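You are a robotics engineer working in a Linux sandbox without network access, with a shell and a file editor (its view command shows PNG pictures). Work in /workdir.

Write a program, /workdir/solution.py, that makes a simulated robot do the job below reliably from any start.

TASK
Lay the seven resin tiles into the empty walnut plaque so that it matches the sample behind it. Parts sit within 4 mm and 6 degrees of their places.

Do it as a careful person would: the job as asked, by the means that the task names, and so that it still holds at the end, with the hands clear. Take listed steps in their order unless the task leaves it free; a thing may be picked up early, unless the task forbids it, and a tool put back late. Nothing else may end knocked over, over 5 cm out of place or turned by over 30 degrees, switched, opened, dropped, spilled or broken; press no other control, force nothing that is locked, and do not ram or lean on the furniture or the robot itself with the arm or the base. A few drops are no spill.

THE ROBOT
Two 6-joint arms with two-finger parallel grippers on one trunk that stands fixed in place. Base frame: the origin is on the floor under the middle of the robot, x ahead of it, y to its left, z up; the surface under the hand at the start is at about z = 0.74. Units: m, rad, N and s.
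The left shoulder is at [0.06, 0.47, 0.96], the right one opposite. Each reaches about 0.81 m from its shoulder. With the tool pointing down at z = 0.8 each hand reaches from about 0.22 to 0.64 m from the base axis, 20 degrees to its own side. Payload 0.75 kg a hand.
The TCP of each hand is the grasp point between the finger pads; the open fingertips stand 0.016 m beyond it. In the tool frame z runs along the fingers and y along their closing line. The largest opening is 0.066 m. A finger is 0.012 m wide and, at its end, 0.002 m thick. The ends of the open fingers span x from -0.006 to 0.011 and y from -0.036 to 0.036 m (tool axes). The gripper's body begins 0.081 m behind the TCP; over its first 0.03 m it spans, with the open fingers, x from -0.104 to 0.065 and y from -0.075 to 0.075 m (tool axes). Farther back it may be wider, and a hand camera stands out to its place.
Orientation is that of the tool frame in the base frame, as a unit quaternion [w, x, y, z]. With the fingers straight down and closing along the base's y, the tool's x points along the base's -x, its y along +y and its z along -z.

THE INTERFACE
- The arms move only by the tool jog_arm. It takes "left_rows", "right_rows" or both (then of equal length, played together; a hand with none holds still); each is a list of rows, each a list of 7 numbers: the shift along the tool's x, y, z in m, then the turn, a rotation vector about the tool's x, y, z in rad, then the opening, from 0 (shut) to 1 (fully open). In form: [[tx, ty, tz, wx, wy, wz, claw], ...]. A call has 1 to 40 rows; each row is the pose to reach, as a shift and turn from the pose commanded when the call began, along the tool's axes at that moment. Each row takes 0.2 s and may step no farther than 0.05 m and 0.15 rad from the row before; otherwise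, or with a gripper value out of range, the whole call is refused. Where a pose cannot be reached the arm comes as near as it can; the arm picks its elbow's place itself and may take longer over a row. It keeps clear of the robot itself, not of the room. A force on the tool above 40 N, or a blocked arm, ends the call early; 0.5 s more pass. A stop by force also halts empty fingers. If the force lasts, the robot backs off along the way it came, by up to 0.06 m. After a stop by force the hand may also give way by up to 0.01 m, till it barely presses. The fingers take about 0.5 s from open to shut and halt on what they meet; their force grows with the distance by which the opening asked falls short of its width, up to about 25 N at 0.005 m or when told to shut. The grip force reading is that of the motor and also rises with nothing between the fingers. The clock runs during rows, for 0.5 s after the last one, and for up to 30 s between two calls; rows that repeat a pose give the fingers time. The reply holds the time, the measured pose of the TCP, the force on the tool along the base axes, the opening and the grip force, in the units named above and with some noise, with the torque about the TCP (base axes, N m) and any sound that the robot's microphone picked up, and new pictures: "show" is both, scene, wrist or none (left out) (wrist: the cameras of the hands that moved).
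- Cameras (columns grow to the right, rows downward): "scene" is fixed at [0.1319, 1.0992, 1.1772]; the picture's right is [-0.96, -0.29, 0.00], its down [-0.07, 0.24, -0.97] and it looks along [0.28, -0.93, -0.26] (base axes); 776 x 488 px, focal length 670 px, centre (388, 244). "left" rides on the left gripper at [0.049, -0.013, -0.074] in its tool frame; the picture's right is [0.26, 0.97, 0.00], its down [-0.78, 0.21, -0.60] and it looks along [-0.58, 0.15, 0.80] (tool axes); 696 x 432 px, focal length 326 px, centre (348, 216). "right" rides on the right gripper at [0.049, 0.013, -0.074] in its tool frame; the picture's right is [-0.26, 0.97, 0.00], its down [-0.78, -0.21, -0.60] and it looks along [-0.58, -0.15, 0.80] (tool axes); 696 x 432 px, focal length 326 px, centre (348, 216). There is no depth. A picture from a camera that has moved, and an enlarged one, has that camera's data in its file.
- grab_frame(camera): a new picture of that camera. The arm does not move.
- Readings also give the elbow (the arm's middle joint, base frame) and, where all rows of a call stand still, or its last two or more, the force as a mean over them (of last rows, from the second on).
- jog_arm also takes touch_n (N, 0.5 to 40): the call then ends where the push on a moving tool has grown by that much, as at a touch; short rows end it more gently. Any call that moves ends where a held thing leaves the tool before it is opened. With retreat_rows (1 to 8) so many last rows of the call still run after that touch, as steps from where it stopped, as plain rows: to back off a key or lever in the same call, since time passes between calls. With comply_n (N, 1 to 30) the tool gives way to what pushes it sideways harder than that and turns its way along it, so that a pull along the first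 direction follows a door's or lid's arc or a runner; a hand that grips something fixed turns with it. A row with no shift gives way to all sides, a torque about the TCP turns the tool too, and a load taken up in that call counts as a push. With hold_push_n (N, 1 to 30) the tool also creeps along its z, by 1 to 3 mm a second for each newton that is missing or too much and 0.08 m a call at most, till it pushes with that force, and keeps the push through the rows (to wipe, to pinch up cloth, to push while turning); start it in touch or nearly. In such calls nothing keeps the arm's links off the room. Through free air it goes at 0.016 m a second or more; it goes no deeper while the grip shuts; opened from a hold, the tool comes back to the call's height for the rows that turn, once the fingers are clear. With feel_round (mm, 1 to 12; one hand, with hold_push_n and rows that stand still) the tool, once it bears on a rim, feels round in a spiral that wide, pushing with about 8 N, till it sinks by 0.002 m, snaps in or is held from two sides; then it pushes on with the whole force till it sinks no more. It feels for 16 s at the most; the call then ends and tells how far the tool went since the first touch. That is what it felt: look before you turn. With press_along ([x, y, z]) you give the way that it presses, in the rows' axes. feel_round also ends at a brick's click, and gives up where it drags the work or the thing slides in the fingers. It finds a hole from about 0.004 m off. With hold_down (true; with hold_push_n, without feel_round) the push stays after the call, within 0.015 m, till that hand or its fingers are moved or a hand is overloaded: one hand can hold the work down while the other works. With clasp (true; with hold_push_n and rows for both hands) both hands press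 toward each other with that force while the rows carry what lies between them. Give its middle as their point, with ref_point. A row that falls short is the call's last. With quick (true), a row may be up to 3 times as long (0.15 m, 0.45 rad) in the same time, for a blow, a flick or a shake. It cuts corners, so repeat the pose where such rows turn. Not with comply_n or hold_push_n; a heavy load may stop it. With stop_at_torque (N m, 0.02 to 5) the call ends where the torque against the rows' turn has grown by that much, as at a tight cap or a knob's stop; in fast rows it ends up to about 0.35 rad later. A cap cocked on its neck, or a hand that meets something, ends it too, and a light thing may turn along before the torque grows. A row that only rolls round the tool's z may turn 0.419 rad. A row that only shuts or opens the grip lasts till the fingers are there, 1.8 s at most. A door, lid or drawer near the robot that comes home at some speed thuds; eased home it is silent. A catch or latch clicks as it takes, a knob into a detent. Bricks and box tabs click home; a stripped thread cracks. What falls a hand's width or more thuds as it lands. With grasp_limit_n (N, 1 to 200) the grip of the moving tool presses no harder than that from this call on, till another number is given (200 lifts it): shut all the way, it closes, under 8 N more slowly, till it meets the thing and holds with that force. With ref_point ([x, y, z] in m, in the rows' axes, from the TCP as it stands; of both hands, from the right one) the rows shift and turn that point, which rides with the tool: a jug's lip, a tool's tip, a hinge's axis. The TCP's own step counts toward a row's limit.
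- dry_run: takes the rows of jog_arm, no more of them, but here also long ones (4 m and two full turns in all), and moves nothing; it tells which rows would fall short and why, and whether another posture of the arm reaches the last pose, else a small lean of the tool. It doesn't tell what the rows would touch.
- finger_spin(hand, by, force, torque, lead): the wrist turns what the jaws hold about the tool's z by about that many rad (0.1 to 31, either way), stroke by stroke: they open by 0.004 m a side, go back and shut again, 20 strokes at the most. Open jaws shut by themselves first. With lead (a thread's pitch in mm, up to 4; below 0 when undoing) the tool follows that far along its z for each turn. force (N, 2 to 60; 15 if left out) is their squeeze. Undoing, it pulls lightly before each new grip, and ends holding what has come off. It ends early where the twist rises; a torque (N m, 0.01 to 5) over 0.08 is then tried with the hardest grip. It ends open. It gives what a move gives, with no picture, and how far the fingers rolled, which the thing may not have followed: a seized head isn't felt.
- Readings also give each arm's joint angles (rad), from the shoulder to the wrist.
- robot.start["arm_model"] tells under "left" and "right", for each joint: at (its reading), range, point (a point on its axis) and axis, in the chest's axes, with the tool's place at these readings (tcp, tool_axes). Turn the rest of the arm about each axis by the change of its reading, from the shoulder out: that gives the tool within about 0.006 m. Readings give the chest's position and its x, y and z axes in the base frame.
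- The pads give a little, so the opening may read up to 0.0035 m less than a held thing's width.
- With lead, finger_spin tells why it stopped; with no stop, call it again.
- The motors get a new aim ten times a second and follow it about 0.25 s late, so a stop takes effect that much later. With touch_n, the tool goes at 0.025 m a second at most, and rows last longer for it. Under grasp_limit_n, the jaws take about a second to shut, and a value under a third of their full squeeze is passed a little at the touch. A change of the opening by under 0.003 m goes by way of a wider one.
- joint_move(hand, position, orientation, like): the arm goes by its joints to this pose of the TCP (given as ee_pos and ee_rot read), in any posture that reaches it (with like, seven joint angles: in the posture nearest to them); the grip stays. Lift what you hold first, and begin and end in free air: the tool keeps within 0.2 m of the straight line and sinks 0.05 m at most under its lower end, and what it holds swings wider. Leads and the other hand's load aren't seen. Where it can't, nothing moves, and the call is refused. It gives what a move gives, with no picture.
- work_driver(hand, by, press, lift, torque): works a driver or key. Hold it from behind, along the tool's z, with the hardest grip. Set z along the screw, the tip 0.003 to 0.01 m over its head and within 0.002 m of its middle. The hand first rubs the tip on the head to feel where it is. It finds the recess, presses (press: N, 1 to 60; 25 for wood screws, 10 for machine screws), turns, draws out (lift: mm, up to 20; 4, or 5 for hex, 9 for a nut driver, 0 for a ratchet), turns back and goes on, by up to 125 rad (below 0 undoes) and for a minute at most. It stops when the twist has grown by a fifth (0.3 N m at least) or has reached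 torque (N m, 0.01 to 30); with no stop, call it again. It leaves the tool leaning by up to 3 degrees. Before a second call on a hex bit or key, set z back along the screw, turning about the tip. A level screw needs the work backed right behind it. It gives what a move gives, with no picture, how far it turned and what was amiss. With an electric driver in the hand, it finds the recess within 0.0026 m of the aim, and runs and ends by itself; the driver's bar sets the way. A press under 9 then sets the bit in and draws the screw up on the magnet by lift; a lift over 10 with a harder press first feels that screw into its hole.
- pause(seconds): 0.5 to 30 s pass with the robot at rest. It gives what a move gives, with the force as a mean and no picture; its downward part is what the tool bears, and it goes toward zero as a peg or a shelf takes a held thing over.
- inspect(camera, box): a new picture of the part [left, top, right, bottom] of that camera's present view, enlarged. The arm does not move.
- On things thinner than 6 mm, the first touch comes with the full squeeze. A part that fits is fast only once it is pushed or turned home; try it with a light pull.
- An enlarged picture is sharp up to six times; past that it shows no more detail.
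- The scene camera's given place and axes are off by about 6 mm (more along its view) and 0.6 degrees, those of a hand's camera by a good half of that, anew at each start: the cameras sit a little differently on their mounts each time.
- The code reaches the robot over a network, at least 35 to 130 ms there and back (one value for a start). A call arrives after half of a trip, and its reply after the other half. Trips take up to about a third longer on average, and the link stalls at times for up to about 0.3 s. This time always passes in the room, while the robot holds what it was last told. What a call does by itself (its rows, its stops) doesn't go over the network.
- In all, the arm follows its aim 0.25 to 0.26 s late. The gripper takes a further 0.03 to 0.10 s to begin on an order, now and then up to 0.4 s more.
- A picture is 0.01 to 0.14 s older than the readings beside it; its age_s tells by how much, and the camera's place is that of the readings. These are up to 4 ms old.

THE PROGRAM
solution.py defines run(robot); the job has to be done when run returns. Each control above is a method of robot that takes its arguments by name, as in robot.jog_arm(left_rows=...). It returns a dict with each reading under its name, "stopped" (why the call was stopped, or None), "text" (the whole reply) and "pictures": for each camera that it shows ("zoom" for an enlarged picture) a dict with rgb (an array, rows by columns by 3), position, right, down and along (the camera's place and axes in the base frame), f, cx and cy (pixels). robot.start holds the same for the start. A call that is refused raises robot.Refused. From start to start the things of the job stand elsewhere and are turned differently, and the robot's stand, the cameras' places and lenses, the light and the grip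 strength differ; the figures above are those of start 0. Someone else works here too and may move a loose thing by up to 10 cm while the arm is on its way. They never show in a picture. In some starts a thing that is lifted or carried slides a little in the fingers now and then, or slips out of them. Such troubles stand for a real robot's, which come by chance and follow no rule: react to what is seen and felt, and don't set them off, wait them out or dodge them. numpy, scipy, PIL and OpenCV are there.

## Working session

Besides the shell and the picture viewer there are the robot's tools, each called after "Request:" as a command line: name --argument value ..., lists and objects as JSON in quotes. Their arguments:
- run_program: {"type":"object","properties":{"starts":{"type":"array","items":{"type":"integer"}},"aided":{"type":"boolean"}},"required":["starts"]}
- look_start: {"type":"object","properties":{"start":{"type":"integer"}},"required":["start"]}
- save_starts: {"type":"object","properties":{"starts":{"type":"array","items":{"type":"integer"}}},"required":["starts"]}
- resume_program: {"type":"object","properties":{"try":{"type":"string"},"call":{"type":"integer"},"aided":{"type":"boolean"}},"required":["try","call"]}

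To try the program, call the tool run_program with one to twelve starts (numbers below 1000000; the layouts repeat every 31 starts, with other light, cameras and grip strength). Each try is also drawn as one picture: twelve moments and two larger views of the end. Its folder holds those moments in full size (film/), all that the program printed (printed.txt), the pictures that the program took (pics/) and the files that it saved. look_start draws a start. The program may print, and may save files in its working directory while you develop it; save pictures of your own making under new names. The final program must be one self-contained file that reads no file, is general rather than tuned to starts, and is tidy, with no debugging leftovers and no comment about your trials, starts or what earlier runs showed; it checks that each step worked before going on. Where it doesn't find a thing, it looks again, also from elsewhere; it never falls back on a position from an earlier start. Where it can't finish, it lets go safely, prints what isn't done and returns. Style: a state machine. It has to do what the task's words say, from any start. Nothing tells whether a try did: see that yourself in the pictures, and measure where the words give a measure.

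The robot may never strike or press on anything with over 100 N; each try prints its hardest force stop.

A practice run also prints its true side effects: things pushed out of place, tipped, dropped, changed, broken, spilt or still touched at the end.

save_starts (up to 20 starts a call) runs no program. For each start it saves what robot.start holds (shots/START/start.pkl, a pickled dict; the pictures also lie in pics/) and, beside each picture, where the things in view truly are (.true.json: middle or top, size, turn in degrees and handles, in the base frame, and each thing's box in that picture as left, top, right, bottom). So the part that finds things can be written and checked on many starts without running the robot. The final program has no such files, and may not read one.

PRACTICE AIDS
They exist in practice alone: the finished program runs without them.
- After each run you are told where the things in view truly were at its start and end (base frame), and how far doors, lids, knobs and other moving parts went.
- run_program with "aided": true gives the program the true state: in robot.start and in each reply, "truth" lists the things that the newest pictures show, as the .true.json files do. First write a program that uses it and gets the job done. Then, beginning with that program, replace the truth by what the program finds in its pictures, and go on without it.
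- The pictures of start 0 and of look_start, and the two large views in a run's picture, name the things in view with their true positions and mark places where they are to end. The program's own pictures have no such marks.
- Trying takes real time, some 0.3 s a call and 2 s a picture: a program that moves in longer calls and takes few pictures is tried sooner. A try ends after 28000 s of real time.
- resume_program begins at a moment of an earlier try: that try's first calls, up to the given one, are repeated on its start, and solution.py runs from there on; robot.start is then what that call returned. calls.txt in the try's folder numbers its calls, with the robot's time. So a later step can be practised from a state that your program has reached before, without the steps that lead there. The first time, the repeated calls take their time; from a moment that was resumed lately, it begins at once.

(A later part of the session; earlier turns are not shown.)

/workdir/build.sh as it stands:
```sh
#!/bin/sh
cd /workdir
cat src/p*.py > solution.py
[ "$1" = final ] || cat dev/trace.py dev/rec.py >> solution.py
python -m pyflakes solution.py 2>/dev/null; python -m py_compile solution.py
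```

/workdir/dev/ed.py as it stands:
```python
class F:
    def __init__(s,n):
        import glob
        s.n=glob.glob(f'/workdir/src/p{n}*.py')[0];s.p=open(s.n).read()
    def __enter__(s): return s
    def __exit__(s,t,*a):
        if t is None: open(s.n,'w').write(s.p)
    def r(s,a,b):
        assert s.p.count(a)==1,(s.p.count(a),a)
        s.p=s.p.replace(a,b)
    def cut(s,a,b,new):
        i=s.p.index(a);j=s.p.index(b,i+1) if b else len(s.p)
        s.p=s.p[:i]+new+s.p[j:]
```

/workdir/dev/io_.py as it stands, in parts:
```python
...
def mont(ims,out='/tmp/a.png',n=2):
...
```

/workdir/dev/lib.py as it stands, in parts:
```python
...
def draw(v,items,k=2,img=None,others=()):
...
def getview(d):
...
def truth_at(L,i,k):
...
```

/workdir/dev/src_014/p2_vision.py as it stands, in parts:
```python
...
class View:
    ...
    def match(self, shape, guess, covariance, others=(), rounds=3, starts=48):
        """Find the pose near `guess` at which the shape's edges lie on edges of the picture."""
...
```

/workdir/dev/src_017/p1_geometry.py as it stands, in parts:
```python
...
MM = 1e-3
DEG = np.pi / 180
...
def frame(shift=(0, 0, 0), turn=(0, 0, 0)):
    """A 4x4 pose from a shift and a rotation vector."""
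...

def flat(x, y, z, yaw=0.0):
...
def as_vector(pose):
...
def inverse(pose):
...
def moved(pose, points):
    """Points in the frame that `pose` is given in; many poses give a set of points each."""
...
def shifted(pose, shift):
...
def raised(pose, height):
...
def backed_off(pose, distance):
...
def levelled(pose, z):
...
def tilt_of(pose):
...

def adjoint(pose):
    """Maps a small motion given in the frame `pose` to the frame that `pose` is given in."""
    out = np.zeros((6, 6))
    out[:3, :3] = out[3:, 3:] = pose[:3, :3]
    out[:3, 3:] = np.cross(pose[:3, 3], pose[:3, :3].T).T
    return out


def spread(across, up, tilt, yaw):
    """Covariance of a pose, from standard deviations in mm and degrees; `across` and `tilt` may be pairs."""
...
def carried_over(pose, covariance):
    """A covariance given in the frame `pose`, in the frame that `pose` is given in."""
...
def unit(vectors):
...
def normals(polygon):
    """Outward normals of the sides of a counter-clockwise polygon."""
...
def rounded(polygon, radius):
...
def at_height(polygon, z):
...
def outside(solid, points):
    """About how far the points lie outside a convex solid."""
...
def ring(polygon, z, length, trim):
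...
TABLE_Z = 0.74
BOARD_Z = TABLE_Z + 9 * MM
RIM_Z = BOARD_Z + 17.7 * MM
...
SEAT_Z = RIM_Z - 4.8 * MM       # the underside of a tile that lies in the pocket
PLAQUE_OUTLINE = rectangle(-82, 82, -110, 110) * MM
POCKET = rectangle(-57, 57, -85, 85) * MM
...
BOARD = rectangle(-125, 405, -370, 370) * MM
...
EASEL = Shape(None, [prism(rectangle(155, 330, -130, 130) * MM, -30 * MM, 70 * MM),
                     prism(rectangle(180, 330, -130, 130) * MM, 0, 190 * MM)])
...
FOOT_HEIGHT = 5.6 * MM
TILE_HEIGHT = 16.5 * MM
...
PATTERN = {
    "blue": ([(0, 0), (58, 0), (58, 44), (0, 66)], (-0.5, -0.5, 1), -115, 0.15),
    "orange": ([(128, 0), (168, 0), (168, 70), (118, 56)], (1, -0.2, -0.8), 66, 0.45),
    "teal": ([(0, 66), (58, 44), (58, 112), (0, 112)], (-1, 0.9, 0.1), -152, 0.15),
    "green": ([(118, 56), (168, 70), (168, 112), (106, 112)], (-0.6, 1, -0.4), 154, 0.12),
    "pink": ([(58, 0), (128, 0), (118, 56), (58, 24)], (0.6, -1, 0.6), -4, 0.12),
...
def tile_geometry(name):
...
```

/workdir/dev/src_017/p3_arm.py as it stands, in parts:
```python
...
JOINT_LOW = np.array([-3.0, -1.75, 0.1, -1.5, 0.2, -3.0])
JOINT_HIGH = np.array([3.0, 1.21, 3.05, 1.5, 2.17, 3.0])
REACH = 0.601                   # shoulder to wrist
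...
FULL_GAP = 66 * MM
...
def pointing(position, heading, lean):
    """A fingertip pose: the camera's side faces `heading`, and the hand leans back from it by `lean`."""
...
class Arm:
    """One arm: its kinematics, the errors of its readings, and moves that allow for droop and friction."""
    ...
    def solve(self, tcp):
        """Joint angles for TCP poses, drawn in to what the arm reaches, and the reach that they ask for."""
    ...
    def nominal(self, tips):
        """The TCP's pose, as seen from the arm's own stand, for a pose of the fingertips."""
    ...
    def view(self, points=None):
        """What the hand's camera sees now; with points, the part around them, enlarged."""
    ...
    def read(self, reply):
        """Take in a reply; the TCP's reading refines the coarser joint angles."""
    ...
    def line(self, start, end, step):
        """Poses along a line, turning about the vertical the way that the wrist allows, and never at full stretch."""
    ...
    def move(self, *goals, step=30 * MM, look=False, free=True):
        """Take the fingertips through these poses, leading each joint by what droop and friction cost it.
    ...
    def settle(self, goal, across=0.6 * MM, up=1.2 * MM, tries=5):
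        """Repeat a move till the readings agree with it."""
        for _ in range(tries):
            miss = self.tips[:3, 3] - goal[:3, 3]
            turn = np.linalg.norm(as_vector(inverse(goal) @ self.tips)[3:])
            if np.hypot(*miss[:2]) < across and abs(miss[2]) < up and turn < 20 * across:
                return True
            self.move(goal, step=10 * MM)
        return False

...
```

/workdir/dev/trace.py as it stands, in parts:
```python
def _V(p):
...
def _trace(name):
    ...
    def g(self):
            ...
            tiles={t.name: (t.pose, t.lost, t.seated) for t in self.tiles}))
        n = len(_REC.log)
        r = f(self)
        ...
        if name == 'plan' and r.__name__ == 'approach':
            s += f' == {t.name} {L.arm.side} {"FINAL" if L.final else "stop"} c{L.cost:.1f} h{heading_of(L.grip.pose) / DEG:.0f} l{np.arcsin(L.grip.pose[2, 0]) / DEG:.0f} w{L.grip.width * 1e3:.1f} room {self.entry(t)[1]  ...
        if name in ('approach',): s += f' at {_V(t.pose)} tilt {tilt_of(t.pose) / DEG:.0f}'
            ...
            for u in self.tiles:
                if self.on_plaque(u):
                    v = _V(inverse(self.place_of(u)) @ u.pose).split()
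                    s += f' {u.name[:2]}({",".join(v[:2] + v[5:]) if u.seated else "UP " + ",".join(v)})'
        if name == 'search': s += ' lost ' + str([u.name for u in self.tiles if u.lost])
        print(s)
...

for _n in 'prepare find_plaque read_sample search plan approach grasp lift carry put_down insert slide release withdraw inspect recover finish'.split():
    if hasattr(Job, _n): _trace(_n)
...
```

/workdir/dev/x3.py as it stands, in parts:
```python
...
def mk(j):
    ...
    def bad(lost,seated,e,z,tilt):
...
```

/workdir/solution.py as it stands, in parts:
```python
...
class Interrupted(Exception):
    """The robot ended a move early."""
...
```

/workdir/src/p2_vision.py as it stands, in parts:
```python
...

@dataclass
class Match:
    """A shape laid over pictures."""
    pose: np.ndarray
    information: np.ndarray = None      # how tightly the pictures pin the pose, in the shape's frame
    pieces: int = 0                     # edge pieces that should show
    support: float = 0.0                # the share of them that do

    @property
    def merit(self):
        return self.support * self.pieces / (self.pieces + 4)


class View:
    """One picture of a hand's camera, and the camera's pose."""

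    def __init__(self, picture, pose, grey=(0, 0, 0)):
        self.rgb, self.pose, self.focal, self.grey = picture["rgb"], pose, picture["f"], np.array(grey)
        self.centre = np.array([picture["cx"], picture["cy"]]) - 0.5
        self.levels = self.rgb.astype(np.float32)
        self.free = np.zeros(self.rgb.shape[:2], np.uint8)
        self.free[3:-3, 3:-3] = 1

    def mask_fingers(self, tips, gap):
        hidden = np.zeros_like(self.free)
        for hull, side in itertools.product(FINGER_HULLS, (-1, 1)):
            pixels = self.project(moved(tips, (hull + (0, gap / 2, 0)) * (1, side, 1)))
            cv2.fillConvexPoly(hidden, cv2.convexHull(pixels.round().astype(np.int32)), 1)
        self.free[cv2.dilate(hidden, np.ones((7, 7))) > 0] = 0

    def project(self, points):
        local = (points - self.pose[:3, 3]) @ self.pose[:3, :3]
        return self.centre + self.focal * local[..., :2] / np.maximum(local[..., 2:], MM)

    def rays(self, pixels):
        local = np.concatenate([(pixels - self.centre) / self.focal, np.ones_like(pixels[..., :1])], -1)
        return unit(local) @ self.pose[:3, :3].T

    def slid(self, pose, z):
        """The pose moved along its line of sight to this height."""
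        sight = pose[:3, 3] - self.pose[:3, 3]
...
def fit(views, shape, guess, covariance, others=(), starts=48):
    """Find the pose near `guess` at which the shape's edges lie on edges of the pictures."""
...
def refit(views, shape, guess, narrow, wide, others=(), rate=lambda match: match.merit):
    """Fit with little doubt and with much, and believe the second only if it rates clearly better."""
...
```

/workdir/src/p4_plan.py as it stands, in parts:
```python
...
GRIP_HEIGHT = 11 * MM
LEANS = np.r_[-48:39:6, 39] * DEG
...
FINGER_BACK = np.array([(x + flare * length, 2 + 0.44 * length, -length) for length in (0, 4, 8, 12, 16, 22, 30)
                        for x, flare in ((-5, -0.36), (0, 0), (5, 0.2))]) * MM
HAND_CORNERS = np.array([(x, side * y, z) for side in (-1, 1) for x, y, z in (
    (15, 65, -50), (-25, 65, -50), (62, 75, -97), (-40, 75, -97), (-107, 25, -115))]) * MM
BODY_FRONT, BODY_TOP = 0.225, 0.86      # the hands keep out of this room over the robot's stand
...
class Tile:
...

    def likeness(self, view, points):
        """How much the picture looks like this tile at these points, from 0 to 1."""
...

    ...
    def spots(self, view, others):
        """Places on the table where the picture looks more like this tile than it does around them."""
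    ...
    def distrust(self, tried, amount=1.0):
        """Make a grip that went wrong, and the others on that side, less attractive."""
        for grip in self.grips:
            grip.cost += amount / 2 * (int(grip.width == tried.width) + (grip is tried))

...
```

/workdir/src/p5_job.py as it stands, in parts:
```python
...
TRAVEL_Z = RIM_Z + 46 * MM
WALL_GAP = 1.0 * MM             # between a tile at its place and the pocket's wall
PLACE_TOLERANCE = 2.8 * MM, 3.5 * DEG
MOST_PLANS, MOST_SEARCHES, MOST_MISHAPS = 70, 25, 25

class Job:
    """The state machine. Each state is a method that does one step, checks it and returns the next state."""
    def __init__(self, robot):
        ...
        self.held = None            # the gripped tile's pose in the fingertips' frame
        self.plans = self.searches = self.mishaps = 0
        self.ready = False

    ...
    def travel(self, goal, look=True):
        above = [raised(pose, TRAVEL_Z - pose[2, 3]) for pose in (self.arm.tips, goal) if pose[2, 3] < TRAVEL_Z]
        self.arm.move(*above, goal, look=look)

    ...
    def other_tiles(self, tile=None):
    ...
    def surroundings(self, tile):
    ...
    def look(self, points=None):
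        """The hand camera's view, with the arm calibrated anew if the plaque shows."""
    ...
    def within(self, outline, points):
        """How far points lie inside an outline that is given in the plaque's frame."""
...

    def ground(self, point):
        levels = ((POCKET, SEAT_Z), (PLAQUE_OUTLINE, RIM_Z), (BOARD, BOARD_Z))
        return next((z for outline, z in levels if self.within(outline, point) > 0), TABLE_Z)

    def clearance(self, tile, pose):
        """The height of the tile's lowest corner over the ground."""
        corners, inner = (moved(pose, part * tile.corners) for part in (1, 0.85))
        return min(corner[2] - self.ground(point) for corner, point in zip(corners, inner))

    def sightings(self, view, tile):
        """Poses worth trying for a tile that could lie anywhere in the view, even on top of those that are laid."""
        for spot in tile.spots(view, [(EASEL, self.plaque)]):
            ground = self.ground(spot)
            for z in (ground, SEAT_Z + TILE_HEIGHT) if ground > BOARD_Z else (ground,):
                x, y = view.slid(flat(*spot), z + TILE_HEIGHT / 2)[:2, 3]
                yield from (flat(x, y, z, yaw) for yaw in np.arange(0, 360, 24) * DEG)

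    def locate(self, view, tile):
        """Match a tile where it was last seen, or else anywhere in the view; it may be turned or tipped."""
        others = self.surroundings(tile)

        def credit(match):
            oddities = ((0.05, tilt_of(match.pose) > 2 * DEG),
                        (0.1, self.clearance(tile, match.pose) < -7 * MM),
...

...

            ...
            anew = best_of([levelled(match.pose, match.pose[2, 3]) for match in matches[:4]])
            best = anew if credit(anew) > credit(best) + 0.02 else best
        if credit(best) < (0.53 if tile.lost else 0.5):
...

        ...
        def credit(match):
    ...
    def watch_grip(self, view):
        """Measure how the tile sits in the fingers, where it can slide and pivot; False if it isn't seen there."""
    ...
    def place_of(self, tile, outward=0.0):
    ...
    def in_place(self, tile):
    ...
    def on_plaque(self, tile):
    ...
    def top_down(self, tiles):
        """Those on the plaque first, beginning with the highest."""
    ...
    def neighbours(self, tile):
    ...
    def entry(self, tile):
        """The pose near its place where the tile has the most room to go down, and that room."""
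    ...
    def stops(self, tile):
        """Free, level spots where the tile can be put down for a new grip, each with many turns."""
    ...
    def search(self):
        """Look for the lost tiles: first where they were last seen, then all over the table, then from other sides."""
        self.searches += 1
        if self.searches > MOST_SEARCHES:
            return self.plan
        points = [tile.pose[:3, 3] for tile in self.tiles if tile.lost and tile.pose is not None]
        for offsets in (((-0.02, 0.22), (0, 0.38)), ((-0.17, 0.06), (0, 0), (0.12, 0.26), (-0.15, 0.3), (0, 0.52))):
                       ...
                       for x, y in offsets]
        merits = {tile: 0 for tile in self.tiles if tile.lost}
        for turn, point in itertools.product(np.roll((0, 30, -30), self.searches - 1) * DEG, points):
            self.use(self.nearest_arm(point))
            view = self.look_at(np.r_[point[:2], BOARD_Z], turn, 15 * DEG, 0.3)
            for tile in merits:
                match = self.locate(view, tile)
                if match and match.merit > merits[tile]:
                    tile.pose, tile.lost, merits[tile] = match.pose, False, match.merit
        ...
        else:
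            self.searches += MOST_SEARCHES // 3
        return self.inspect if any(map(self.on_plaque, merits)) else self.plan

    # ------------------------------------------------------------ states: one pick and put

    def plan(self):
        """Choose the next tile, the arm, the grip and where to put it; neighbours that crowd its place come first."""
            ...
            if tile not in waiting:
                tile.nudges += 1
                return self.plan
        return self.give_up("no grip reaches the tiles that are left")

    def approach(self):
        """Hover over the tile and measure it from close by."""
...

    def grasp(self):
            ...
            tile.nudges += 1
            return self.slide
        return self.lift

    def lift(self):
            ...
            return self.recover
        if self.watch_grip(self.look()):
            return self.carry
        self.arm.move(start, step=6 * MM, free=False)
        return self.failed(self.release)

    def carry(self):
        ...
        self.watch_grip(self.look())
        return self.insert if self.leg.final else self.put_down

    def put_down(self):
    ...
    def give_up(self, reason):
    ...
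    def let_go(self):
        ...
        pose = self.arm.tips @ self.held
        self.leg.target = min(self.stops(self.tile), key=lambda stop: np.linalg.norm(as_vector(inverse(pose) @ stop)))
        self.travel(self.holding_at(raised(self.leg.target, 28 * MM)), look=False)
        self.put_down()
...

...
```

```bash
cd /workdir; cp -r src dev/src_018; cd dev; python - <<'E'
from ed import F
with F(1) as f:
    f.r('''def adjoint(pose):''','''def angle_between(pose, other):
    return np.linalg.norm(as_vector(inverse(pose) @ other)[3:])


def adjoint(pose):''')
with F(3) as f:
    f.r('''            turn = np.linalg.norm(as_vector(inverse(goal) @ self.tips)[3:])
            if np.hypot(*miss[:2]) < across and abs(miss[2]) < up and turn < 20 * across:
''','''            if np.hypot(*miss[:2]) < across and abs(miss[2]) < up and angle_between(goal, self.tips) < 20 * across:
''')
with F(4) as f:
    f.cut('@dataclass\nclass Grip','''    def likeness(''','''@dataclass
class Grip:
    pose: np.ndarray            # the fingertips in the tile's frame
    width: float
    cost: float
    stance: np.ndarray = None   # to right a tile: how it is set on an edge, so that it sinks down face up


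def pinches(polygon):
    """Ways to pinch a rounded polygon: one finger flat on a side, the other on the side or corner across from it.

    Each is the point between the fingers, a heading along the side, the width, and how poor the hold is.
    """
    outline = ring(polygon, 0, 0.5 * MM, 0)[:, 0, :2]
    for start, end, normal in zip(polygon[2::3], np.roll(polygon, -1, 0)[2::3], normals(polygon)[2::3]):
        along = unit(end - start)
        places, depths = (outline - start) @ along, (start - outline) @ normal

        def width(place, half):
            return depths[abs(places - place) < half].max()

        def fault(place):
            wedge = max((width(spot, 5.5 * MM) - width(spot, 3.5 * MM)) / (2 * MM)
                        for spot in place + np.array([-2, 2]) * MM)
            skew = abs(width(place + 4 * MM, MM) - width(place - 4 * MM, MM)) / (8 * MM)
            overhang = max(6 * MM - min(place, np.linalg.norm(end - start) - place), 0)
            return (4 * wedge ** 2 + 0.2 * skew + (abs(place - places.mean()) / (15 * MM)) ** 2
                    + overhang / (8 * MM) + max(width(place, 5 * MM) - 48 * MM, 0) / (8 * MM))

        first, last = max(2 * MM, places.min() + 4 * MM), min(np.linalg.norm(end - start) - MM, places.max() - 4 * MM)
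        place = min(np.arange(first, last, 0.5 * MM), key=fault)
        span = width(place, 5 * MM)
        for way in (along, -along) if span < FULL_GAP - 8 * MM else ():
            yield start + place * along - span / 2 * normal, np.arctan2(way[1], way[0]), span, fault(place)


def strain(lean):
    """What a lean of the hand costs; toward the camera's side it spoils the view."""
    return (lean / (50 * DEG if lean > 0 else 20 * DEG)) ** 2


class Tile:
    def __init__(self, name):
        middle, foot, block, self.shape = tile_geometry(name)
        self.name, self.hue, self.saturation = name, *PATTERN[name][2:]
        self.corners = at_height(foot, 0)
        self.hull = np.vstack([self.corners, at_height(foot, FOOT_HEIGHT), at_height(block, TILE_HEIGHT)])
        self.face = at_height(np.vstack([part * block for part in (0.2, 0.5, 0.8)]), TILE_HEIGHT)
        self.sides = unit(np.roll(self.corners, -1, 0) - self.corners)
        self.look_alikes = [flat(0, 0, 0, yaw * DEG) for yaw in ((0, 120, 240) if len(foot) == 3 else (0,))]
        self.overturned = [self.tipped(side, tilt * DEG) for side in self.sides for tilt in (85, 122)]
        self.overturned.append(self.tipped(self.sides[0], np.pi))
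        self.grips = [Grip(pointing((*point, GRIP_HEIGHT), heading, lean), width, fault + strain(lean))
                      for point, heading, width, fault in pinches(block) for lean in LEANS]
        self.righting_grips = [*self.foot_grips(foot), *self.face_grips()]
        self.place = flat(*middle, SEAT_Z - RIM_Z)  # in the plaque's frame
        self.outward = np.r_[np.clip(middle / (28 * MM), -1, 1), 0]
        self.pose = None                            # where it was last seen
        self.lost = True
        self.tumbled = False                        # may lie any side up
        self.seated = False                         # flat on the pocket's floor
        self.attempts = self.nudges = self.vain_searches = 0

    def tipped(self, axis, tilt):
        """The pose in which the tile, turned about a level axis, stands with its middle over the origin."""
        pose = frame(turn=tilt * axis) @ frame((0, 0, -TILE_HEIGHT / 2))
        return raised(pose, -moved(pose, self.hull)[:, 2].min())

    def foot_grips(self, foot):
        """For a tile that lies upside down: across the foot, from the underside, with the hand leaning far over."""
        for (point, heading, width, fault), lean in itertools.product(pinches(rounded(foot, MM)), (42, 54, 66)):
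            pose = backed_off(pointing((*point, FOOT_HEIGHT / 2), heading, np.pi + lean * DEG), -5 * MM)
            tilt = (87 - lean / 2) * DEG
            yield Grip(pose, width, fault + 4 * tilt, self.tipped(pose[:3, 1], tilt))

    def face_grips(self):
        """For a tile that lies on a side: one finger on the top face, the other on the underside."""
        for side, way, lean in itertools.product(self.sides, (0, np.pi), LEANS[4::2]):
            upended = self.tipped(side, np.pi / 2)
            point = moved(upended, (0, 0, TILE_HEIGHT / 2)) + (0, 0, 2 * MM)
            pose = inverse(upended) @ pointing(point, np.arctan2(side[1], side[0]) + way, lean)
            yield Grip(pose, TILE_HEIGHT, strain(lean), self.tipped(side, 60 * DEG))

''')
    f.r("        for grip in self.grips:\n","        for grip in self.grips + self.righting_grips:\n")
    f.cut('@dataclass\nclass Leg',None,'''@dataclass
class Leg:
    """One pick and one put."""
    cost: float
    arm: Arm
    grip: Grip
    target: np.ndarray
    final: bool = False

    @property
    def righting(self):
        return self.grip.stance is not None


def efforts(arm, grips, poses, obstacles, crowded=slice(None)):
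    """What each grip costs on a tile at each pose (infinite if it can't be had), and the joints' angles.

    Only the `crowded` poses are checked against the obstacles.
    """
    tips = poses[:, None] @ np.array([grip.pose for grip in grips])
    joints, reach = arm.solve(arm.nominal(tips))
    cost = np.array([grip.cost for grip in grips]) + (np.maximum(reach - REACH + 30 * MM, 0) / (20 * MM)) ** 2
    fine = (reach < REACH - 8 * MM) & ((joints > JOINT_LOW + 0.1) & (joints < JOINT_HIGH - 0.1)).all(-1)
    x, _, z = moved(tips, HAND_CORNERS).T
    fine &= (z > np.where(x < BODY_FRONT, BODY_TOP, TABLE_Z + 15 * MM)).all(0).T
    fingers = FINGER_BACK + np.array([(0, grip.width / 2 + 3 * MM, 0) for grip in grips])[:, None]
    hand = np.concatenate([fingers, fingers * (1, -1, 1), [HAND_CORNERS] * len(fingers)], 1)
    for shape, pose in obstacles:
        points = moved(inverse(pose) @ tips[crowded], hand)
        for solid in shape.solids:
            cost[crowded] += (np.minimum(outside(solid, points).min(-1) - MM, 0) / (3 * MM)) ** 2
    return np.where(fine & (cost < 25), cost, np.inf), joints


def best_leg(arms, tile, goal, stops, obstacles, direct):
    """The first leg of the cheapest way to the goal: straight there, or with a new grip at one of the stops."""
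    poses = np.array([tile.pose, goal, *stops])
    outward, onward = [], []
    for arm in arms:
        cost, joints = efforts(arm, tile.grips, poses, obstacles, slice(2))
        outward.append(cost + cost[0] + ((joints - joints[0])[..., 5] / np.pi) ** 2 + 3)
        onward.append(cost + cost[1] + ((joints - joints[1])[..., 5] / np.pi) ** 2 + 3)
    rest = np.min(onward, (0, 2))
    rest[:2] = np.inf, 0 if direct else np.inf
    total = np.array(outward) + rest[:, None]
    arm, stop, grip = np.unravel_index(total.argmin(), total.shape)
    return Leg(total.min(), arms[arm], tile.grips[grip], poses[stop], stop == 1) if total.min() < np.inf else None


def righting_leg(arms, tile, stops, obstacles):
    """The cheapest way to take an overturned tile and tip it face up at one of the stops."""
    legs = []
    for arm, grip in itertools.product(arms, tile.righting_grips):
        cost, before = efforts(arm, [grip], tile.pose[None], obstacles)
        if cost < np.inf:
            poses = np.array(stops) @ grip.stance
            total, after = efforts(arm, [grip], poses, obstacles)
            total += cost + 0.3 * ((after - before) ** 2).sum(-1)
            legs.append(Leg(total.min(), arm, grip, poses[total.argmin()]))
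    return min((leg for leg in legs if leg.cost < np.inf), key=lambda leg: leg.cost, default=None)
''')
    f.r('''(15, 65, -50), (-25, 65, -50), (62, 75, -97), (-40, 75, -97), (-107, 25, -115))]) * MM''','''(15, 65, -50), (-25, 65, -50), (62, 75, -97), (62, 25, -97), (-40, 75, -97), (-107, 25, -115),
    (45, 45, -240))]) * MM''')
E
cat > y2.py <<'E'
from x3 import *
import time,collections
L=rec('018_start124')
class R: start=L[0]
j=[j for d in L for j in d.get('job',[]) if j['state']=='plan'][0]
J=mk(j);J.arms=[Arm(R,s) for s in('left','right')]
rng=np.random.default_rng(0)
for t in J.tiles:
    print(t.name,sorted({(round(g.width*1e3,1)) for g in t.grips}),[(round(g.width*1e3,1),round(g.cost,1),round((g.stance@g.pose)[2,3]*1e3),round(moved(g.stance@g.pose,HAND_CORNERS)[:,2].min()*1e3)) for g in t.righting_grips[::3] if g.width>.02])
for t in J.tiles:
    p0=t.pose
    for kind in('down','side'):
        ok=0;viol=[];t0=time.time();ws=collections.Counter();bad=[]
        for n in range(16):
            while 1:
                s=np.array([rng.uniform(.32,.62),rng.uniform(-.38,.33),0])
                if J.within(PLAQUE_OUTLINE,s)<-.04 and all(np.linalg.norm(p[:2,3]-s[:2])>.07 for _,p in J.other_tiles(t)): break
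            t.pose=flat(*s[:2],J.ground(s),rng.uniform(0,7))@(t.overturned[-1] if kind=='down' else t.overturned[1+2*rng.integers(len(t.sides))])
            leg=righting_leg(J.arms,t,J.stops(t),J.surroundings(t))
            if not leg: bad.append(s[:2].round(2).tolist());continue
            ok+=1;ws[round(leg.grip.width*1e3)]+=1
            a,b=[raised(p,.85-p[2,3]) for p in(t.pose@leg.grip.pose,leg.target@leg.grip.pose)]
            ps=leg.arm.line(a,b,.03);q=leg.arm.solve(leg.arm.nominal(ps))[0]
            viol.append(abs(q-np.clip(q,JOINT_LOW,JOINT_HIGH)).max())
        print(t.name,kind,ok,dict(ws),np.sort(viol)[-5:],round((time.time()-t0)/16,1),bad)
    t.pose=p0
E
python y2.py | sed 's/np.float64//g'
```

```text
blue [(42.3), (43.4), (43.9)] [((54.4), (6.1), 29, 0), ((54.4), (6.1), 22, -7), ((57.0), (5.7), 25, -4), ((57.0), (5.7), 33, 4), ((55.4), (6.2), 32, 3), ((55.4), (6.2), 37, 8), ((57.0), (5.7), 33, 4), ((57.0), (5.7), 25, -4)]
orange [(31.8), (31.9), (49.3), (50.3)] [((45.8), (4.8), 30, 1), ((45.8), (4.8), 32, 3), ((45.8), (4.8), 29, 0), ((45.8), (4.8), 32, 3)]
teal [(43.4), (44.3), (45.8)] [((57.3), (6.4), 32, 3), ((57.3), (6.4), 38, 9), ((57.0), (5.7), 34, 5), ((57.0), (5.7), 26, -3), ((56.4), (6.4), 29, 0), ((56.4), (6.4), 22, -7), ((57.0), (5.7), 26, -3), ((57.0), (5.7), 34, 5)]
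green [(36.4), (36.7), (43.2)] [((49.6), (5.2), 28, -1), ((49.6), (5.2), 28, -1), ((56.3), (5.9), 26, -3), ((56.3), (5.9), 23, -6), ((49.7), (5.2), 23, -6), ((49.7), (5.2), 31, 2), ((56.4), (5.9), 29, 0), ((56.4), (5.9), 21, -8)]
pink [(34.7), (35.6), (52.6), (53.4)] [((45.4), (5.6), 33, 4), ((45.4), (5.6), 29, 0), ((45.5), (5.6), 32, 3), ((45.5), (5.6), 38, 9)]
purple [(26.4), (26.6), (36.2), (37.2)] [((42.4), (4.6), 37, 8), ((42.4), (4.6), 33, 4), ((50.8), (5.2), 38, 9), ((50.8), (5.2), 21, -8), ((42.5), (5.6), 25, -4), ((42.5), (5.6), 28, -1), ((51.7), (5.4), 15, -14), ((51.7), (5.4), 34, 5)]
white [(32.2), (33.8)] [((54.1), (5.4), 27, -2), ((54.1), (5.4), 33, 4), ((54.1), (5.4), 33, 4), ((54.1), (5.4), 27, -2), ((57.3), (5.8), 28, -1), ((57.3), (5.8), 28, -1)]
blue down 0 {} [] 0.1 [[0.33, -0.37], [0.32, 0.23], [0.54, -0.26], [0.36, 0.1], [0.36, 0.13], [0.59, -0.22], [0.35, 0.21], [0.39, 0.24], [0.42, -0.27], [0.56, -0.22], [0.35, 0.03], [0.35, 0.07], [0.35, 0.14], [0.61, -0.37], [0.36, 0.31], [0.39, 0.19]]
blue side 14 {16: 14} [0.   0.   0.   0.   0.14] 0.2 [[0.4, 0.0], [0.33, 0.13]]
orange down 0 {} [] 0.1 [[0.61, -0.33], [0.44, -0.34], [0.35, -0.1], [0.36, -0.33], [0.35, 0.03], [0.61, 0.19], [0.34, 0.21], [0.42, 0.33], [0.58, -0.32], [0.56, 0.19], [0.44, -0.38], [0.61, 0.22], [0.44, -0.33], [0.36, 0.14], [0.38, 0.23], [0.35, 0.11]]
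orange side 14 {16: 14} [0.   0.   0.   0.   0.03] 0.2 [[0.38, 0.31], [0.58, 0.2]]
teal down 8 {57: 8} [0.   0.   0.   0.   0.13] 0.1 [[0.35, 0.06], [0.41, -0.18], [0.41, 0.01], [0.34, 0.24], [0.37, 0.31], [0.52, -0.2], [0.47, -0.25], [0.49, -0.28]]
teal side 16 {16: 16} [0. 0. 0. 0. 0.] 0.2 []
green down 0 {} [] 0.1 [[0.36, 0.09], [0.37, 0.11], [0.4, 0.29], [0.38, -0.21], [0.39, 0.16], [0.39, 0.19], [0.34, -0.37], [0.34, 0.17], [0.36, -0.12], [0.39, -0.17], [0.61, -0.36], [0.33, 0.09], [0.49, 0.18], [0.39, 0.14], [0.36, -0.32], [0.39, -0.06]]
green side 16 {16: 16} [0. 0. 0. 0. 0.] 0.3 []
pink down 6 {45: 6} [0. 0. 0. 0. 0.] 0.1 [[0.4, 0.2], [0.38, -0.29], [0.39, -0.36], [0.39, -0.36], [0.37, -0.04], [0.49, 0.27], [0.42, -0.38], [0.4, 0.12], [0.32, -0.26], [0.34, -0.3]]
pink side 15 {16: 15} [0. 0. 0. 0. 0.] 0.2 [[0.6, -0.3]]
purple down 13 {51: 6, 42: 7} [0. 0. 0. 0. 0.] 0.1 [[0.38, 0.22], [0.36, -0.12], [0.36, 0.2]]
purple side 14 {16: 12, 51: 1, 42: 1} [0.   0.   0.   0.   0.03] 0.2 [[0.34, -0.21], [0.33, -0.23]]
white down 0 {} [] 0.1 [[0.42, -0.37], [0.4, -0.03], [0.35, 0.04], [0.33, -0.21], [0.34, -0.28], [0.34, -0.05], [0.32, -0.01], [0.41, -0.05], [0.39, -0.32], [0.39, -0.32], [0.36, -0.11], [0.32, -0.36], [0.39, -0.35], [0.37, -0.1], [0.32, -0.28], [0.34, 0.01]]
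white side 15 {16: 14, 54: 1} [0.   0.   0.   0.   0.05] 0.1 [[0.62, -0.32]]
```

```bash
cd /workdir/dev; python - <<'E'
from ed import F
with F(4) as f:
    f.cut('''    def foot_grips(''','''    def likeness(''','''    def righting_grip(self, pose, width, cost, axis, tilt):
        """A grip with its stance: tilted about that axis, as low as the hand can go."""
        stance = self.tipped(axis, tilt)
        spare = max(15.5 * MM - moved(stance @ pose, HAND_CORNERS)[:, 2].min(), MM)
        return Grip(pose, width, cost + 4 * tilt + spare / (8 * MM), raised(stance, spare))

    def foot_grips(self, foot):
        """For a tile that lies upside down: across the foot, from the underside, with the hand leaning far over."""
        for (point, heading, width, fault), lean in itertools.product(pinches(rounded(foot, MM)), (42, 54, 66)):
            pose = backed_off(pointing((*point, FOOT_HEIGHT / 2), heading, np.pi + lean * DEG), -5 * MM)
            yield self.righting_grip(pose, width, fault, pose[:3, 1], (87 - lean / 2) * DEG)

    def face_grips(self):
        """For a tile that lies on a side: one finger on the top face, the other on the underside."""
        for side, way, lean in itertools.product(self.sides, (0, np.pi), LEANS[::2]):
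            upended = self.tipped(side, np.pi / 2)
            point = moved(upended, (0, 0, TILE_HEIGHT / 2)) + (0, 0, 2 * MM)
            pose = inverse(upended) @ pointing(point, np.arctan2(side[1], side[0]) + way, lean)
            yield self.righting_grip(pose, TILE_HEIGHT, strain(lean), side, 58 * DEG)

''')
with F(5) as f:
    f.r('''MOST_PLANS, MOST_SEARCHES, MOST_MISHAPS = 70, 25, 25''','''MOST_ATTEMPTS, MOST_VAIN_SEARCHES = 20, 2       # for each tile
MOST_MISHAPS = 25''')
    f.r("        self.plans = self.searches = self.mishaps = 0\n","        self.searches = self.mishaps = 0\n")
    f.r('''        above = [raised(pose, TRAVEL_Z - pose[2, 3]) for pose in (self.arm.tips, goal) if pose[2, 3] < TRAVEL_Z]
''','''        z = TRAVEL_Z + (40 * MM if self.leg and self.leg.righting else 0)
        above = [raised(pose, z - pose[2, 3]) for pose in (self.arm.tips, goal) if pose[2, 3] < z]
''')
    f.cut('''    def clearance(''','''    def locate(''','''    def clearance(self, tile, pose):
        """The height of the tile's lowest corner over the ground."""
        corners, inner = (moved(pose, part * tile.hull) for part in (1, 0.85))
        return (corners[:, 2] - self.ground(inner)).min()

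    def sightings(self, view, tile, others):
        """Rough matches of a tile that could lie anywhere in the view, even on top of those that are laid."""
        rests = [np.eye(4), *tile.overturned] if tile.tumbled else [np.eye(4)]
        for spot, rest in itertools.product(tile.spots(view, [(EASEL, self.plaque)]), rests):
            ground, play = self.ground(spot), carried_over(inverse(rest), spread(6, 3, 1, 10))
            for z in (ground, SEAT_Z + TILE_HEIGHT) if ground > BOARD_Z else (ground,):
                x, y = view.slid(flat(*spot), z + moved(rest, tile.hull)[:, 2].max() / 2)[:2, 3]
                for yaw in np.arange(0, 360, 24) * DEG:
                    yield fit([view], tile.shape, flat(x, y, z, yaw) @ rest, play, others)

''')
    f.r('''    def ground(self, point):
        levels = ((POCKET, SEAT_Z), (PLAQUE_OUTLINE, RIM_Z), (BOARD, BOARD_Z))
        return next((z for outline, z in levels if self.within(outline, point) > 0), TABLE_Z)
''','''    def ground(self, points):
        inside = [self.within(outline, points) > 0 for outline in (POCKET, PLAQUE_OUTLINE, BOARD)]
        return np.select(inside, (SEAT_Z, RIM_Z, BOARD_Z), TABLE_Z)
''')
    f.cut('''            oddities = (''','''            best = anew if''','''            clearance = self.clearance(tile, match.pose)
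            over_plaque = self.within(PLAQUE_OUTLINE, match.pose[:3, 3]) > 0
            oddities = ((0.02, over_plaque), (0.05, tilt_of(match.pose) > 2 * DEG),
                        (0.2, clearance < -7 * MM), (0.1, clearance > 7 * MM and not over_plaque),
                        (0.08, not tile.lost and angle_between(tile.pose, match.pose) > 60 * DEG))
            return tile.credit([view], match, others) - sum(cost for cost, applies in oddities if applies)

        def best_of(guesses):
            guesses = [levelled(pose, pose[2, 3]) if tilt_of(pose) < 4 * DEG else pose for pose in guesses]
            return max((refit([view], tile.shape, guess, spread(4, 3, 0.4, 4), spread(5, 6, 9, 8), others, credit)
                        for guess in guesses), key=credit, default=Match(np.eye(4)))

        best = best_of([] if tile.pose is None else [tile.pose @ turn for turn in tile.look_alikes])
        if credit(best) < 0.68:
            anew = best_of([match.pose for match in sorted(self.sightings(view, tile, others), key=credit)[-6:]])
''')
    f.cut('''        self.searches += 1
''','''        points = [tile.pose''','''        merits = {tile: 0 for tile in self.tiles if tile.lost and not self.hopeless(tile)}
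        if not merits:
            return self.plan
''')
    f.r("for tile in self.tiles if tile.lost and tile.pose is not None]","for tile in merits if tile.pose is not None]")
    f.r('''        merits = {tile: 0 for tile in self.tiles if tile.lost}
''','''        for tile in merits:
            tile.tumbled, tile.attempts = tile.pose is not None, tile.attempts + 1
''')
    f.r("self.searches - 1)","self.searches)")
    f.r('''        else:
            self.searches += MOST_SEARCHES // 3
''','''        self.searches += 1
        for tile in merits:
            tile.vain_searches += tile.lost
''')
    f.cut('''    def plan(self):''','''    def approach(self):''','''    def hopeless(self, tile):
        return tile.attempts >= MOST_ATTEMPTS or tile.vain_searches >= MOST_VAIN_SEARCHES

    def plan(self):
        """Choose the next tile, the arm, the grip and where to put it; neighbours that crowd its place come first."""
        undone = [tile for tile in self.tiles if not self.in_place(tile) and not self.hopeless(tile)]
        waiting = [tile for tile in undone if not tile.lost]
        if not waiting:
            return self.search if undone else self.finish
        for tile in self.top_down(waiting):
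            goal, room = self.entry(tile)
            gaps = {other: tile.gaps(self.place_of(tile, WALL_GAP), other) for other in self.neighbours(tile)}
            crowding = [other for other in gaps if gaps[other] < 0.8 * MM and other.nudges < 2]
            direct = room > 1.2 * MM or not crowding or tile.seated
            if not direct and not self.on_plaque(tile):
                tile = min(crowding, key=gaps.get)
                goal, direct, tile.nudges = self.place_of(tile), True, tile.nudges + 1
            stops, obstacles = self.stops(tile), self.surroundings(tile)
            leg = best_leg(self.arms, tile, goal, stops, obstacles, direct)
            leg = leg or righting_leg(self.arms, tile, stops, obstacles)
            if leg:
                self.tile, self.leg, tile.attempts = tile, leg, tile.attempts + 1
                return self.approach
            if tile not in waiting:
                return self.plan
        return self.give_up("no grip reaches the tiles that are left")

''')
    f.r('''            tile.nudges += 1
            return self.slide''','''            return self.slide''')
    f.r('''        if self.watch_grip(self.look()):
            return self.carry
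''','''        if self.watch_grip(self.look()):
            self.tile.tumbled = self.leg.righting
            return self.carry
''')
    f.r('''        return self.insert if self.leg.final else self.put_down
''','''        return self.insert if self.leg.final else self.tip_over if self.leg.righting else self.put_down

    def tip_over(self):
        """Set the tile on an edge, leaning well over, and let it sink down face up."""
        arm, goal = self.arm, self.leg.target @ self.leg.grip.pose
        arm.move(raised(goal, 6 * MM), step=5 * MM)
        arm.move(goal, step=2 * MM, free=False)
        arm.grip(arm.gap + 24 * MM)
        self.tile.pose, self.tile.lost, self.held = levelled(self.leg.target, self.ground(goal[:3, 3])), True, None
        arm.move(backed_off(goal, 50 * MM), step=5 * MM, free=False)
        arm.opening = FULL_GAP
        return self.search
''')
    f.r('''        self.leg.target = min(self.stops(self.tile), key=lambda stop: np.linalg.norm(as_vector(inverse(pose) @ stop)))
''','''        stop = min(self.stops(self.tile), key=lambda stop: np.linalg.norm((stop - pose)[:3, 3]))
        self.leg.target = shifted(pose, stop[:3, 3] - (*pose[:2, 3], moved(pose, self.tile.hull)[:, 2].min()))
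''')
s=open('trace.py').read()
s=s.replace("carry put_down insert","carry tip_over put_down insert").replace('''{"FINAL" if L.final else "stop"}''','''{"FINAL" if L.final else "RIGHT" if L.righting else "stop"}''').replace("if self.on_plaque(u):","if self.on_plaque(u) and not u.lost:").replace("for u in self.tiles if u.lost])","for u in self.tiles if u.lost]) + (f' {t.name} at {_V(t.pose)} tilt {tilt_of(t.pose) / DEG:.0f}' if t else '')")
open('trace.py','w').write(s)
E
python y2.py | sed 's/np.float64//g' | tail -14; cat > y3.py <<'E'
import glob,numpy as np
G=[]
for d in('src_018','../src'):
    n={'__name__':'__main__'}
    for f in sorted(glob.glob(d+'/p*.py')): exec(open(f).read(),n)
    G.append({k:np.array([np.r_[g.pose.ravel(),g.width,g.cost] for g in n['Tile'](k).grips]) for k in n['PATTERN']})
for k in G[0]: print(k,G[0][k].shape,G[1][k].shape,G[0][k].shape==G[1][k].shape and abs(G[0][k]-G[1][k]).max())
E
python y3.py
```

```text
blue down 16 {57: 5, 55: 10, 54: 1} [0. 0. 0. 0. 0.] 0.1 []
blue side 16 {16: 15, 57: 1} [0.   0.   0.   0.   0.14] 0.2 []
orange down 12 {46: 12} [0.   0.   0.   0.   0.05] 0.1 [[0.61, -0.33], [0.61, 0.22], [0.36, 0.14], [0.35, 0.11]]
orange side 15 {46: 3, 16: 12} [0.   0.   0.   0.   0.05] 0.2 [[0.38, 0.31]]
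teal down 16 {57: 16} [0. 0. 0. 0. 0.] 0.2 []
teal side 16 {16: 16} [0. 0. 0. 0. 0.] 0.3 []
green down 16 {50: 14, 56: 2} [0. 0. 0. 0. 0.] 0.2 []
green side 16 {16: 16} [0. 0. 0. 0. 0.] 0.3 []
pink down 15 {45: 15} [0. 0. 0. 0. 0.] 0.1 [[0.4, 0.12]]
pink side 15 {16: 15} [0. 0. 0. 0. 0.] 0.2 [[0.6, -0.3]]
purple down 16 {51: 7, 42: 8, 52: 1} [0. 0. 0. 0. 0.] 0.2 []
purple side 16 {16: 11, 51: 2, 42: 2, 52: 1} [0. 0. 0. 0. 0.] 0.2 []
white down 16 {54: 13, 57: 3} [0. 0. 0. 0. 0.] 0.1 []
white side 16 {16: 14, 54: 2} [0.   0.   0.   0.   0.06] 0.2 []
blue (128, 18) (128, 18) 0.0
orange (128, 18) (128, 18) 0.0
teal (128, 18) (128, 18) 0.0
green (128, 18) (128, 18) 0.0
pink (128, 18) (128, 18) 0.0
purple (128, 18) (128, 18) 0.0
white (96, 18) (96, 18) 0.0
```

```bash
cd /workdir/dev; sed -i 's/MOST_VAIN_SEARCHES = 20, 2/MOST_VAIN_SEARCHES = 30, 2/' ../src/p5_job.py; cat > flip.py <<'E'


_carry = Job.carry


def carry(self):
    st = self.__dict__.setdefault('_fl', dict(done=set(), rng=np.random.default_rng(int(abs(self.robot.start['left_ee_pos'][0]) * 1e5))))
    t, g, arm, rng = self.tile, self.leg.grip, self.arm, st['rng']
    if t.name in st['done'] or self.leg.righting: return _carry(self)
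    st['done'].add(t.name)
    if rng.random() < .25: return _carry(self)
    stance = t.tipped(g.pose[:3, 1], -rng.uniform(100, 125) * DEG)
    stance = raised(stance, max(.03 - moved(stance @ g.pose, HAND_CORNERS)[:, 2].min(), .005))
    poses = np.array(self.stops(t)) @ stance
    cost, joints = efforts(arm, [g], poses, self.surroundings(t))
    cost = cost[:, 0] + .3 * ((joints[:, 0] - arm.joints) ** 2).sum(1) + rng.random(len(poses)) * 1.5
    if not np.isfinite(cost.min()): return _carry(self)
    goal = poses[cost.argmin()] @ g.pose
    arm.move(raised(arm.tips, .9 - arm.tips[2, 3]), raised(goal, .04), goal)
    arm.grip(FULL_GAP)
    arm.move(raised(goal, .08))
    raise Interrupted('D')


Job.carry = carry
E
cat > y4.py <<'E'
from x5 import *
import time
ims=[]
for a in sys.argv[1:]:
    run,I,k=a.split(':');L=rec(run);I=int(I)
    j=[j for d in L[:I] for j in d.get('job',[])][-1]
    J=mk(j);t=TILES[k];t.tumbled=True;v=getview(L[I]);o=J.surroundings(t);t0=time.time()
    m=J.locate(v,t)
    print(a,m and (round(m.merit,2),m.pieces,round(tilt_of(m.pose)/DEG),round(J.clearance(t,m.pose)*1e3,1),V6(inverse(J.plaque)@m.pose)),truth_at(L,I,k),round(time.time()-t0,1))
    ims.append(draw(v,[(t.shape,m.pose)] if m else [],1,others=o))
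mont(ims)
E
python y4.py 018_start132:272:pink 018_start134:346:white 018_start134:349:white 016_start115:361:purple; cd ..; ./build.sh; cat dev/flip.py >> solution.py
```

```text
018_start132:272:pink None {'name': 'pink inlay tile', 'centre': [0.394, -0.078, 0.754], 'size': [0.069, 0.055, 0.018], 'yaw': -109.0, 'tilt': 80, 'foot_top_z': [0.712, 0.795]} 2.8
018_start134:346:white (np.float64(0.88), 35, 179, np.float64(1.0), array([   6.82,  177.14,   -0.02, -178.12,  -23.9 ,   -0.66])) {'name': 'white inlay tile', 'centre': [0.537, 0.225, 0.758], 'size': [0.059, 0.063, 0.018], 'yaw': 105.0, 'tilt': 180, 'foot_top_z': [0.749, 0.767]} 5.4
018_start134:349:white (np.float64(0.85), 26, 180, np.float64(1.0), array([   8.23,  176.49,   -0.19, -178.45,  -23.3 ,    0.04])) {'name': 'white inlay tile', 'centre': [0.537, 0.225, 0.758], 'size': [0.059, 0.063, 0.018], 'yaw': 105.0, 'tilt': 180, 'foot_top_z': [0.749, 0.767]} 3.9
016_start115:361:purple (np.float64(0.75), 24, 167, np.float64(1.0), array([ 44.94,   0.52,  15.26,  -0.34, 166.51,  -0.32])) {'name': 'purple inlay tile', 'centre': [0.587, -0.063, 0.777], 'size': [0.059, 0.055, 0.018], 'yaw': -89.0, 'tilt': 161, 'foot_top_z': [0.76, 0.795]} 4.2
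```

View /tmp/a.png

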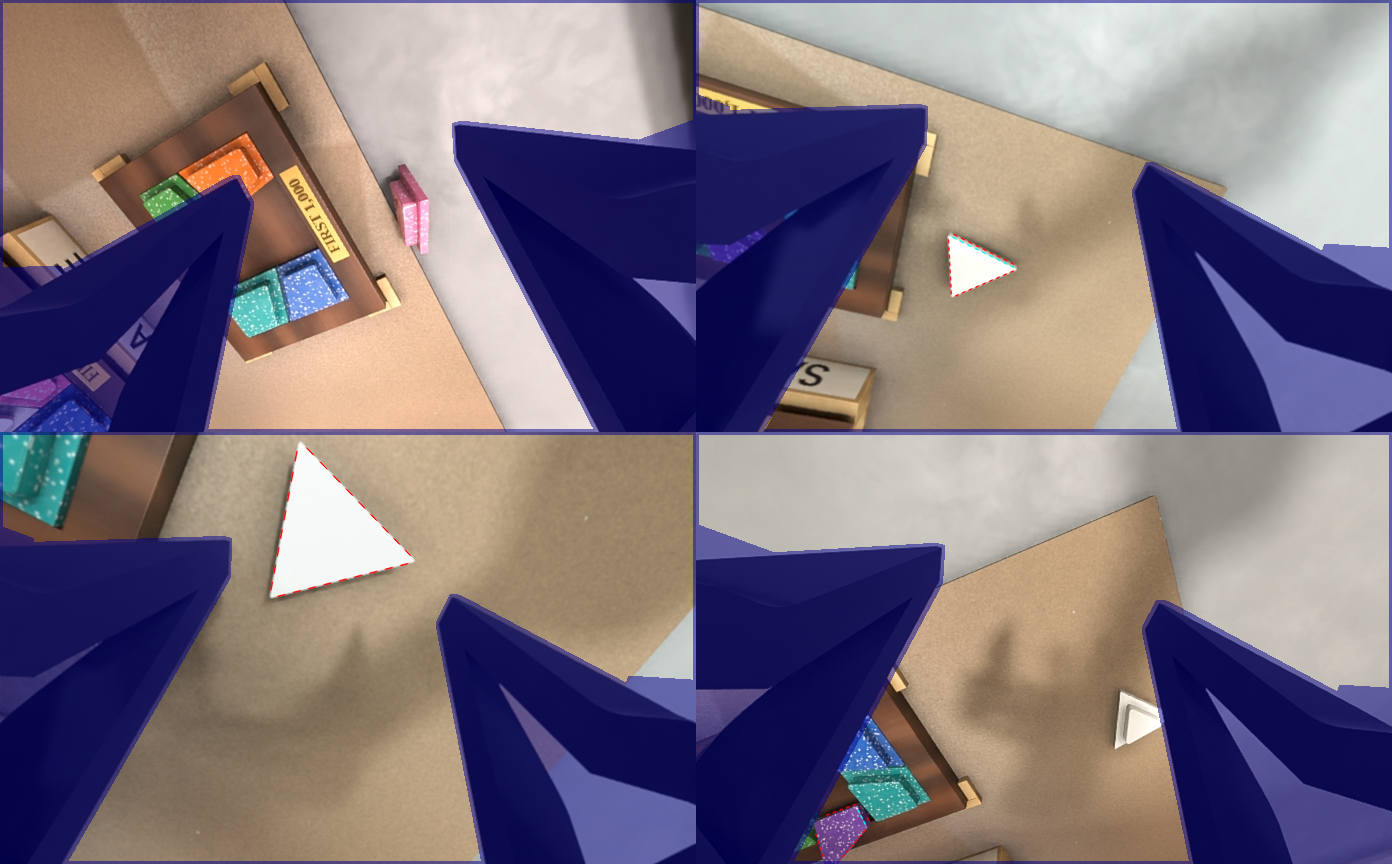

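```bash
cd /workdir/dev; python - <<'E'
from ed import F
with F(4) as f:
    f.r("self.face = at_height(np.vstack([part * block for part in (0.2, 0.5, 0.8)]), TILE_HEIGHT)","self.core = at_height(np.vstack([part * block for part in (0.2, 0.5, 0.8)]), 0.6 * TILE_HEIGHT)")
    f.r("moved(match.pose, self.face)","moved(match.pose, self.core)")
    f.r("a top face that is hidden","a middle that is hidden")
E
cat > y5.py <<'E'
from x5 import *
run,I,k=sys.argv[1].split(':');L=rec(run);I=int(I)
j=[j for d in L[:I] for j in d.get('job',[])][-1]
J=mk(j);t=TILES[k];t.tumbled=True;v=getview(L[I]);o=J.surroundings(t)
ms=sorted(J.sightings(v,t,o),key=lambda m:-t.credit([v],m,o))[:6];ims=[]
for m in ms:
    q=refit([v],t.shape,m.pose,spread(4, 3, 0.4, 4), spread(5, 6, 9, 8), o)
    print(*[(round(x.merit,2),round(t.credit([v],x,o),2),x.pieces,round(tilt_of(x.pose)/DEG),round(J.clearance(t,x.pose)*1e3,1)) for x in(m,q)])
    c=(v.project(ms[0].pose[:3,3])*3).astype(int);im=np.pad(draw(v,[(t.shape,q.pose)],3,others=o),((220,220),(220,220),(0,0)))
    ims.append(im[c[1]:c[1]+440,c[0]:c[0]+440])
mont(ims,n=3)
E
python y5.py 018_start132:272:pink | sed 's/np.float64//g'
```

```text
((0.57), (0.57), 36, 83, (2.4)) ((0.7), (0.7), 37, 86, (-2.1))
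((0.52), (0.52), 46, 86, (-1.9)) ((0.52), (0.52), 45, 86, (-3.7))
((0.5), (0.5), 16, 85, (-0.0)) ((0.51), (0.51), 16, 85, (0.3))
((0.49), (0.49), 35, 84, (0.4)) ((0.53), (0.53), 40, 84, (5.4))
((0.43), (0.43), 31, 84, (1.6)) ((0.49), (0.49), 29, 89, (1.6))
((0.43), (0.43), 19, 180, (1.5)) ((0.43), (0.43), 19, 180, (1.7))
```

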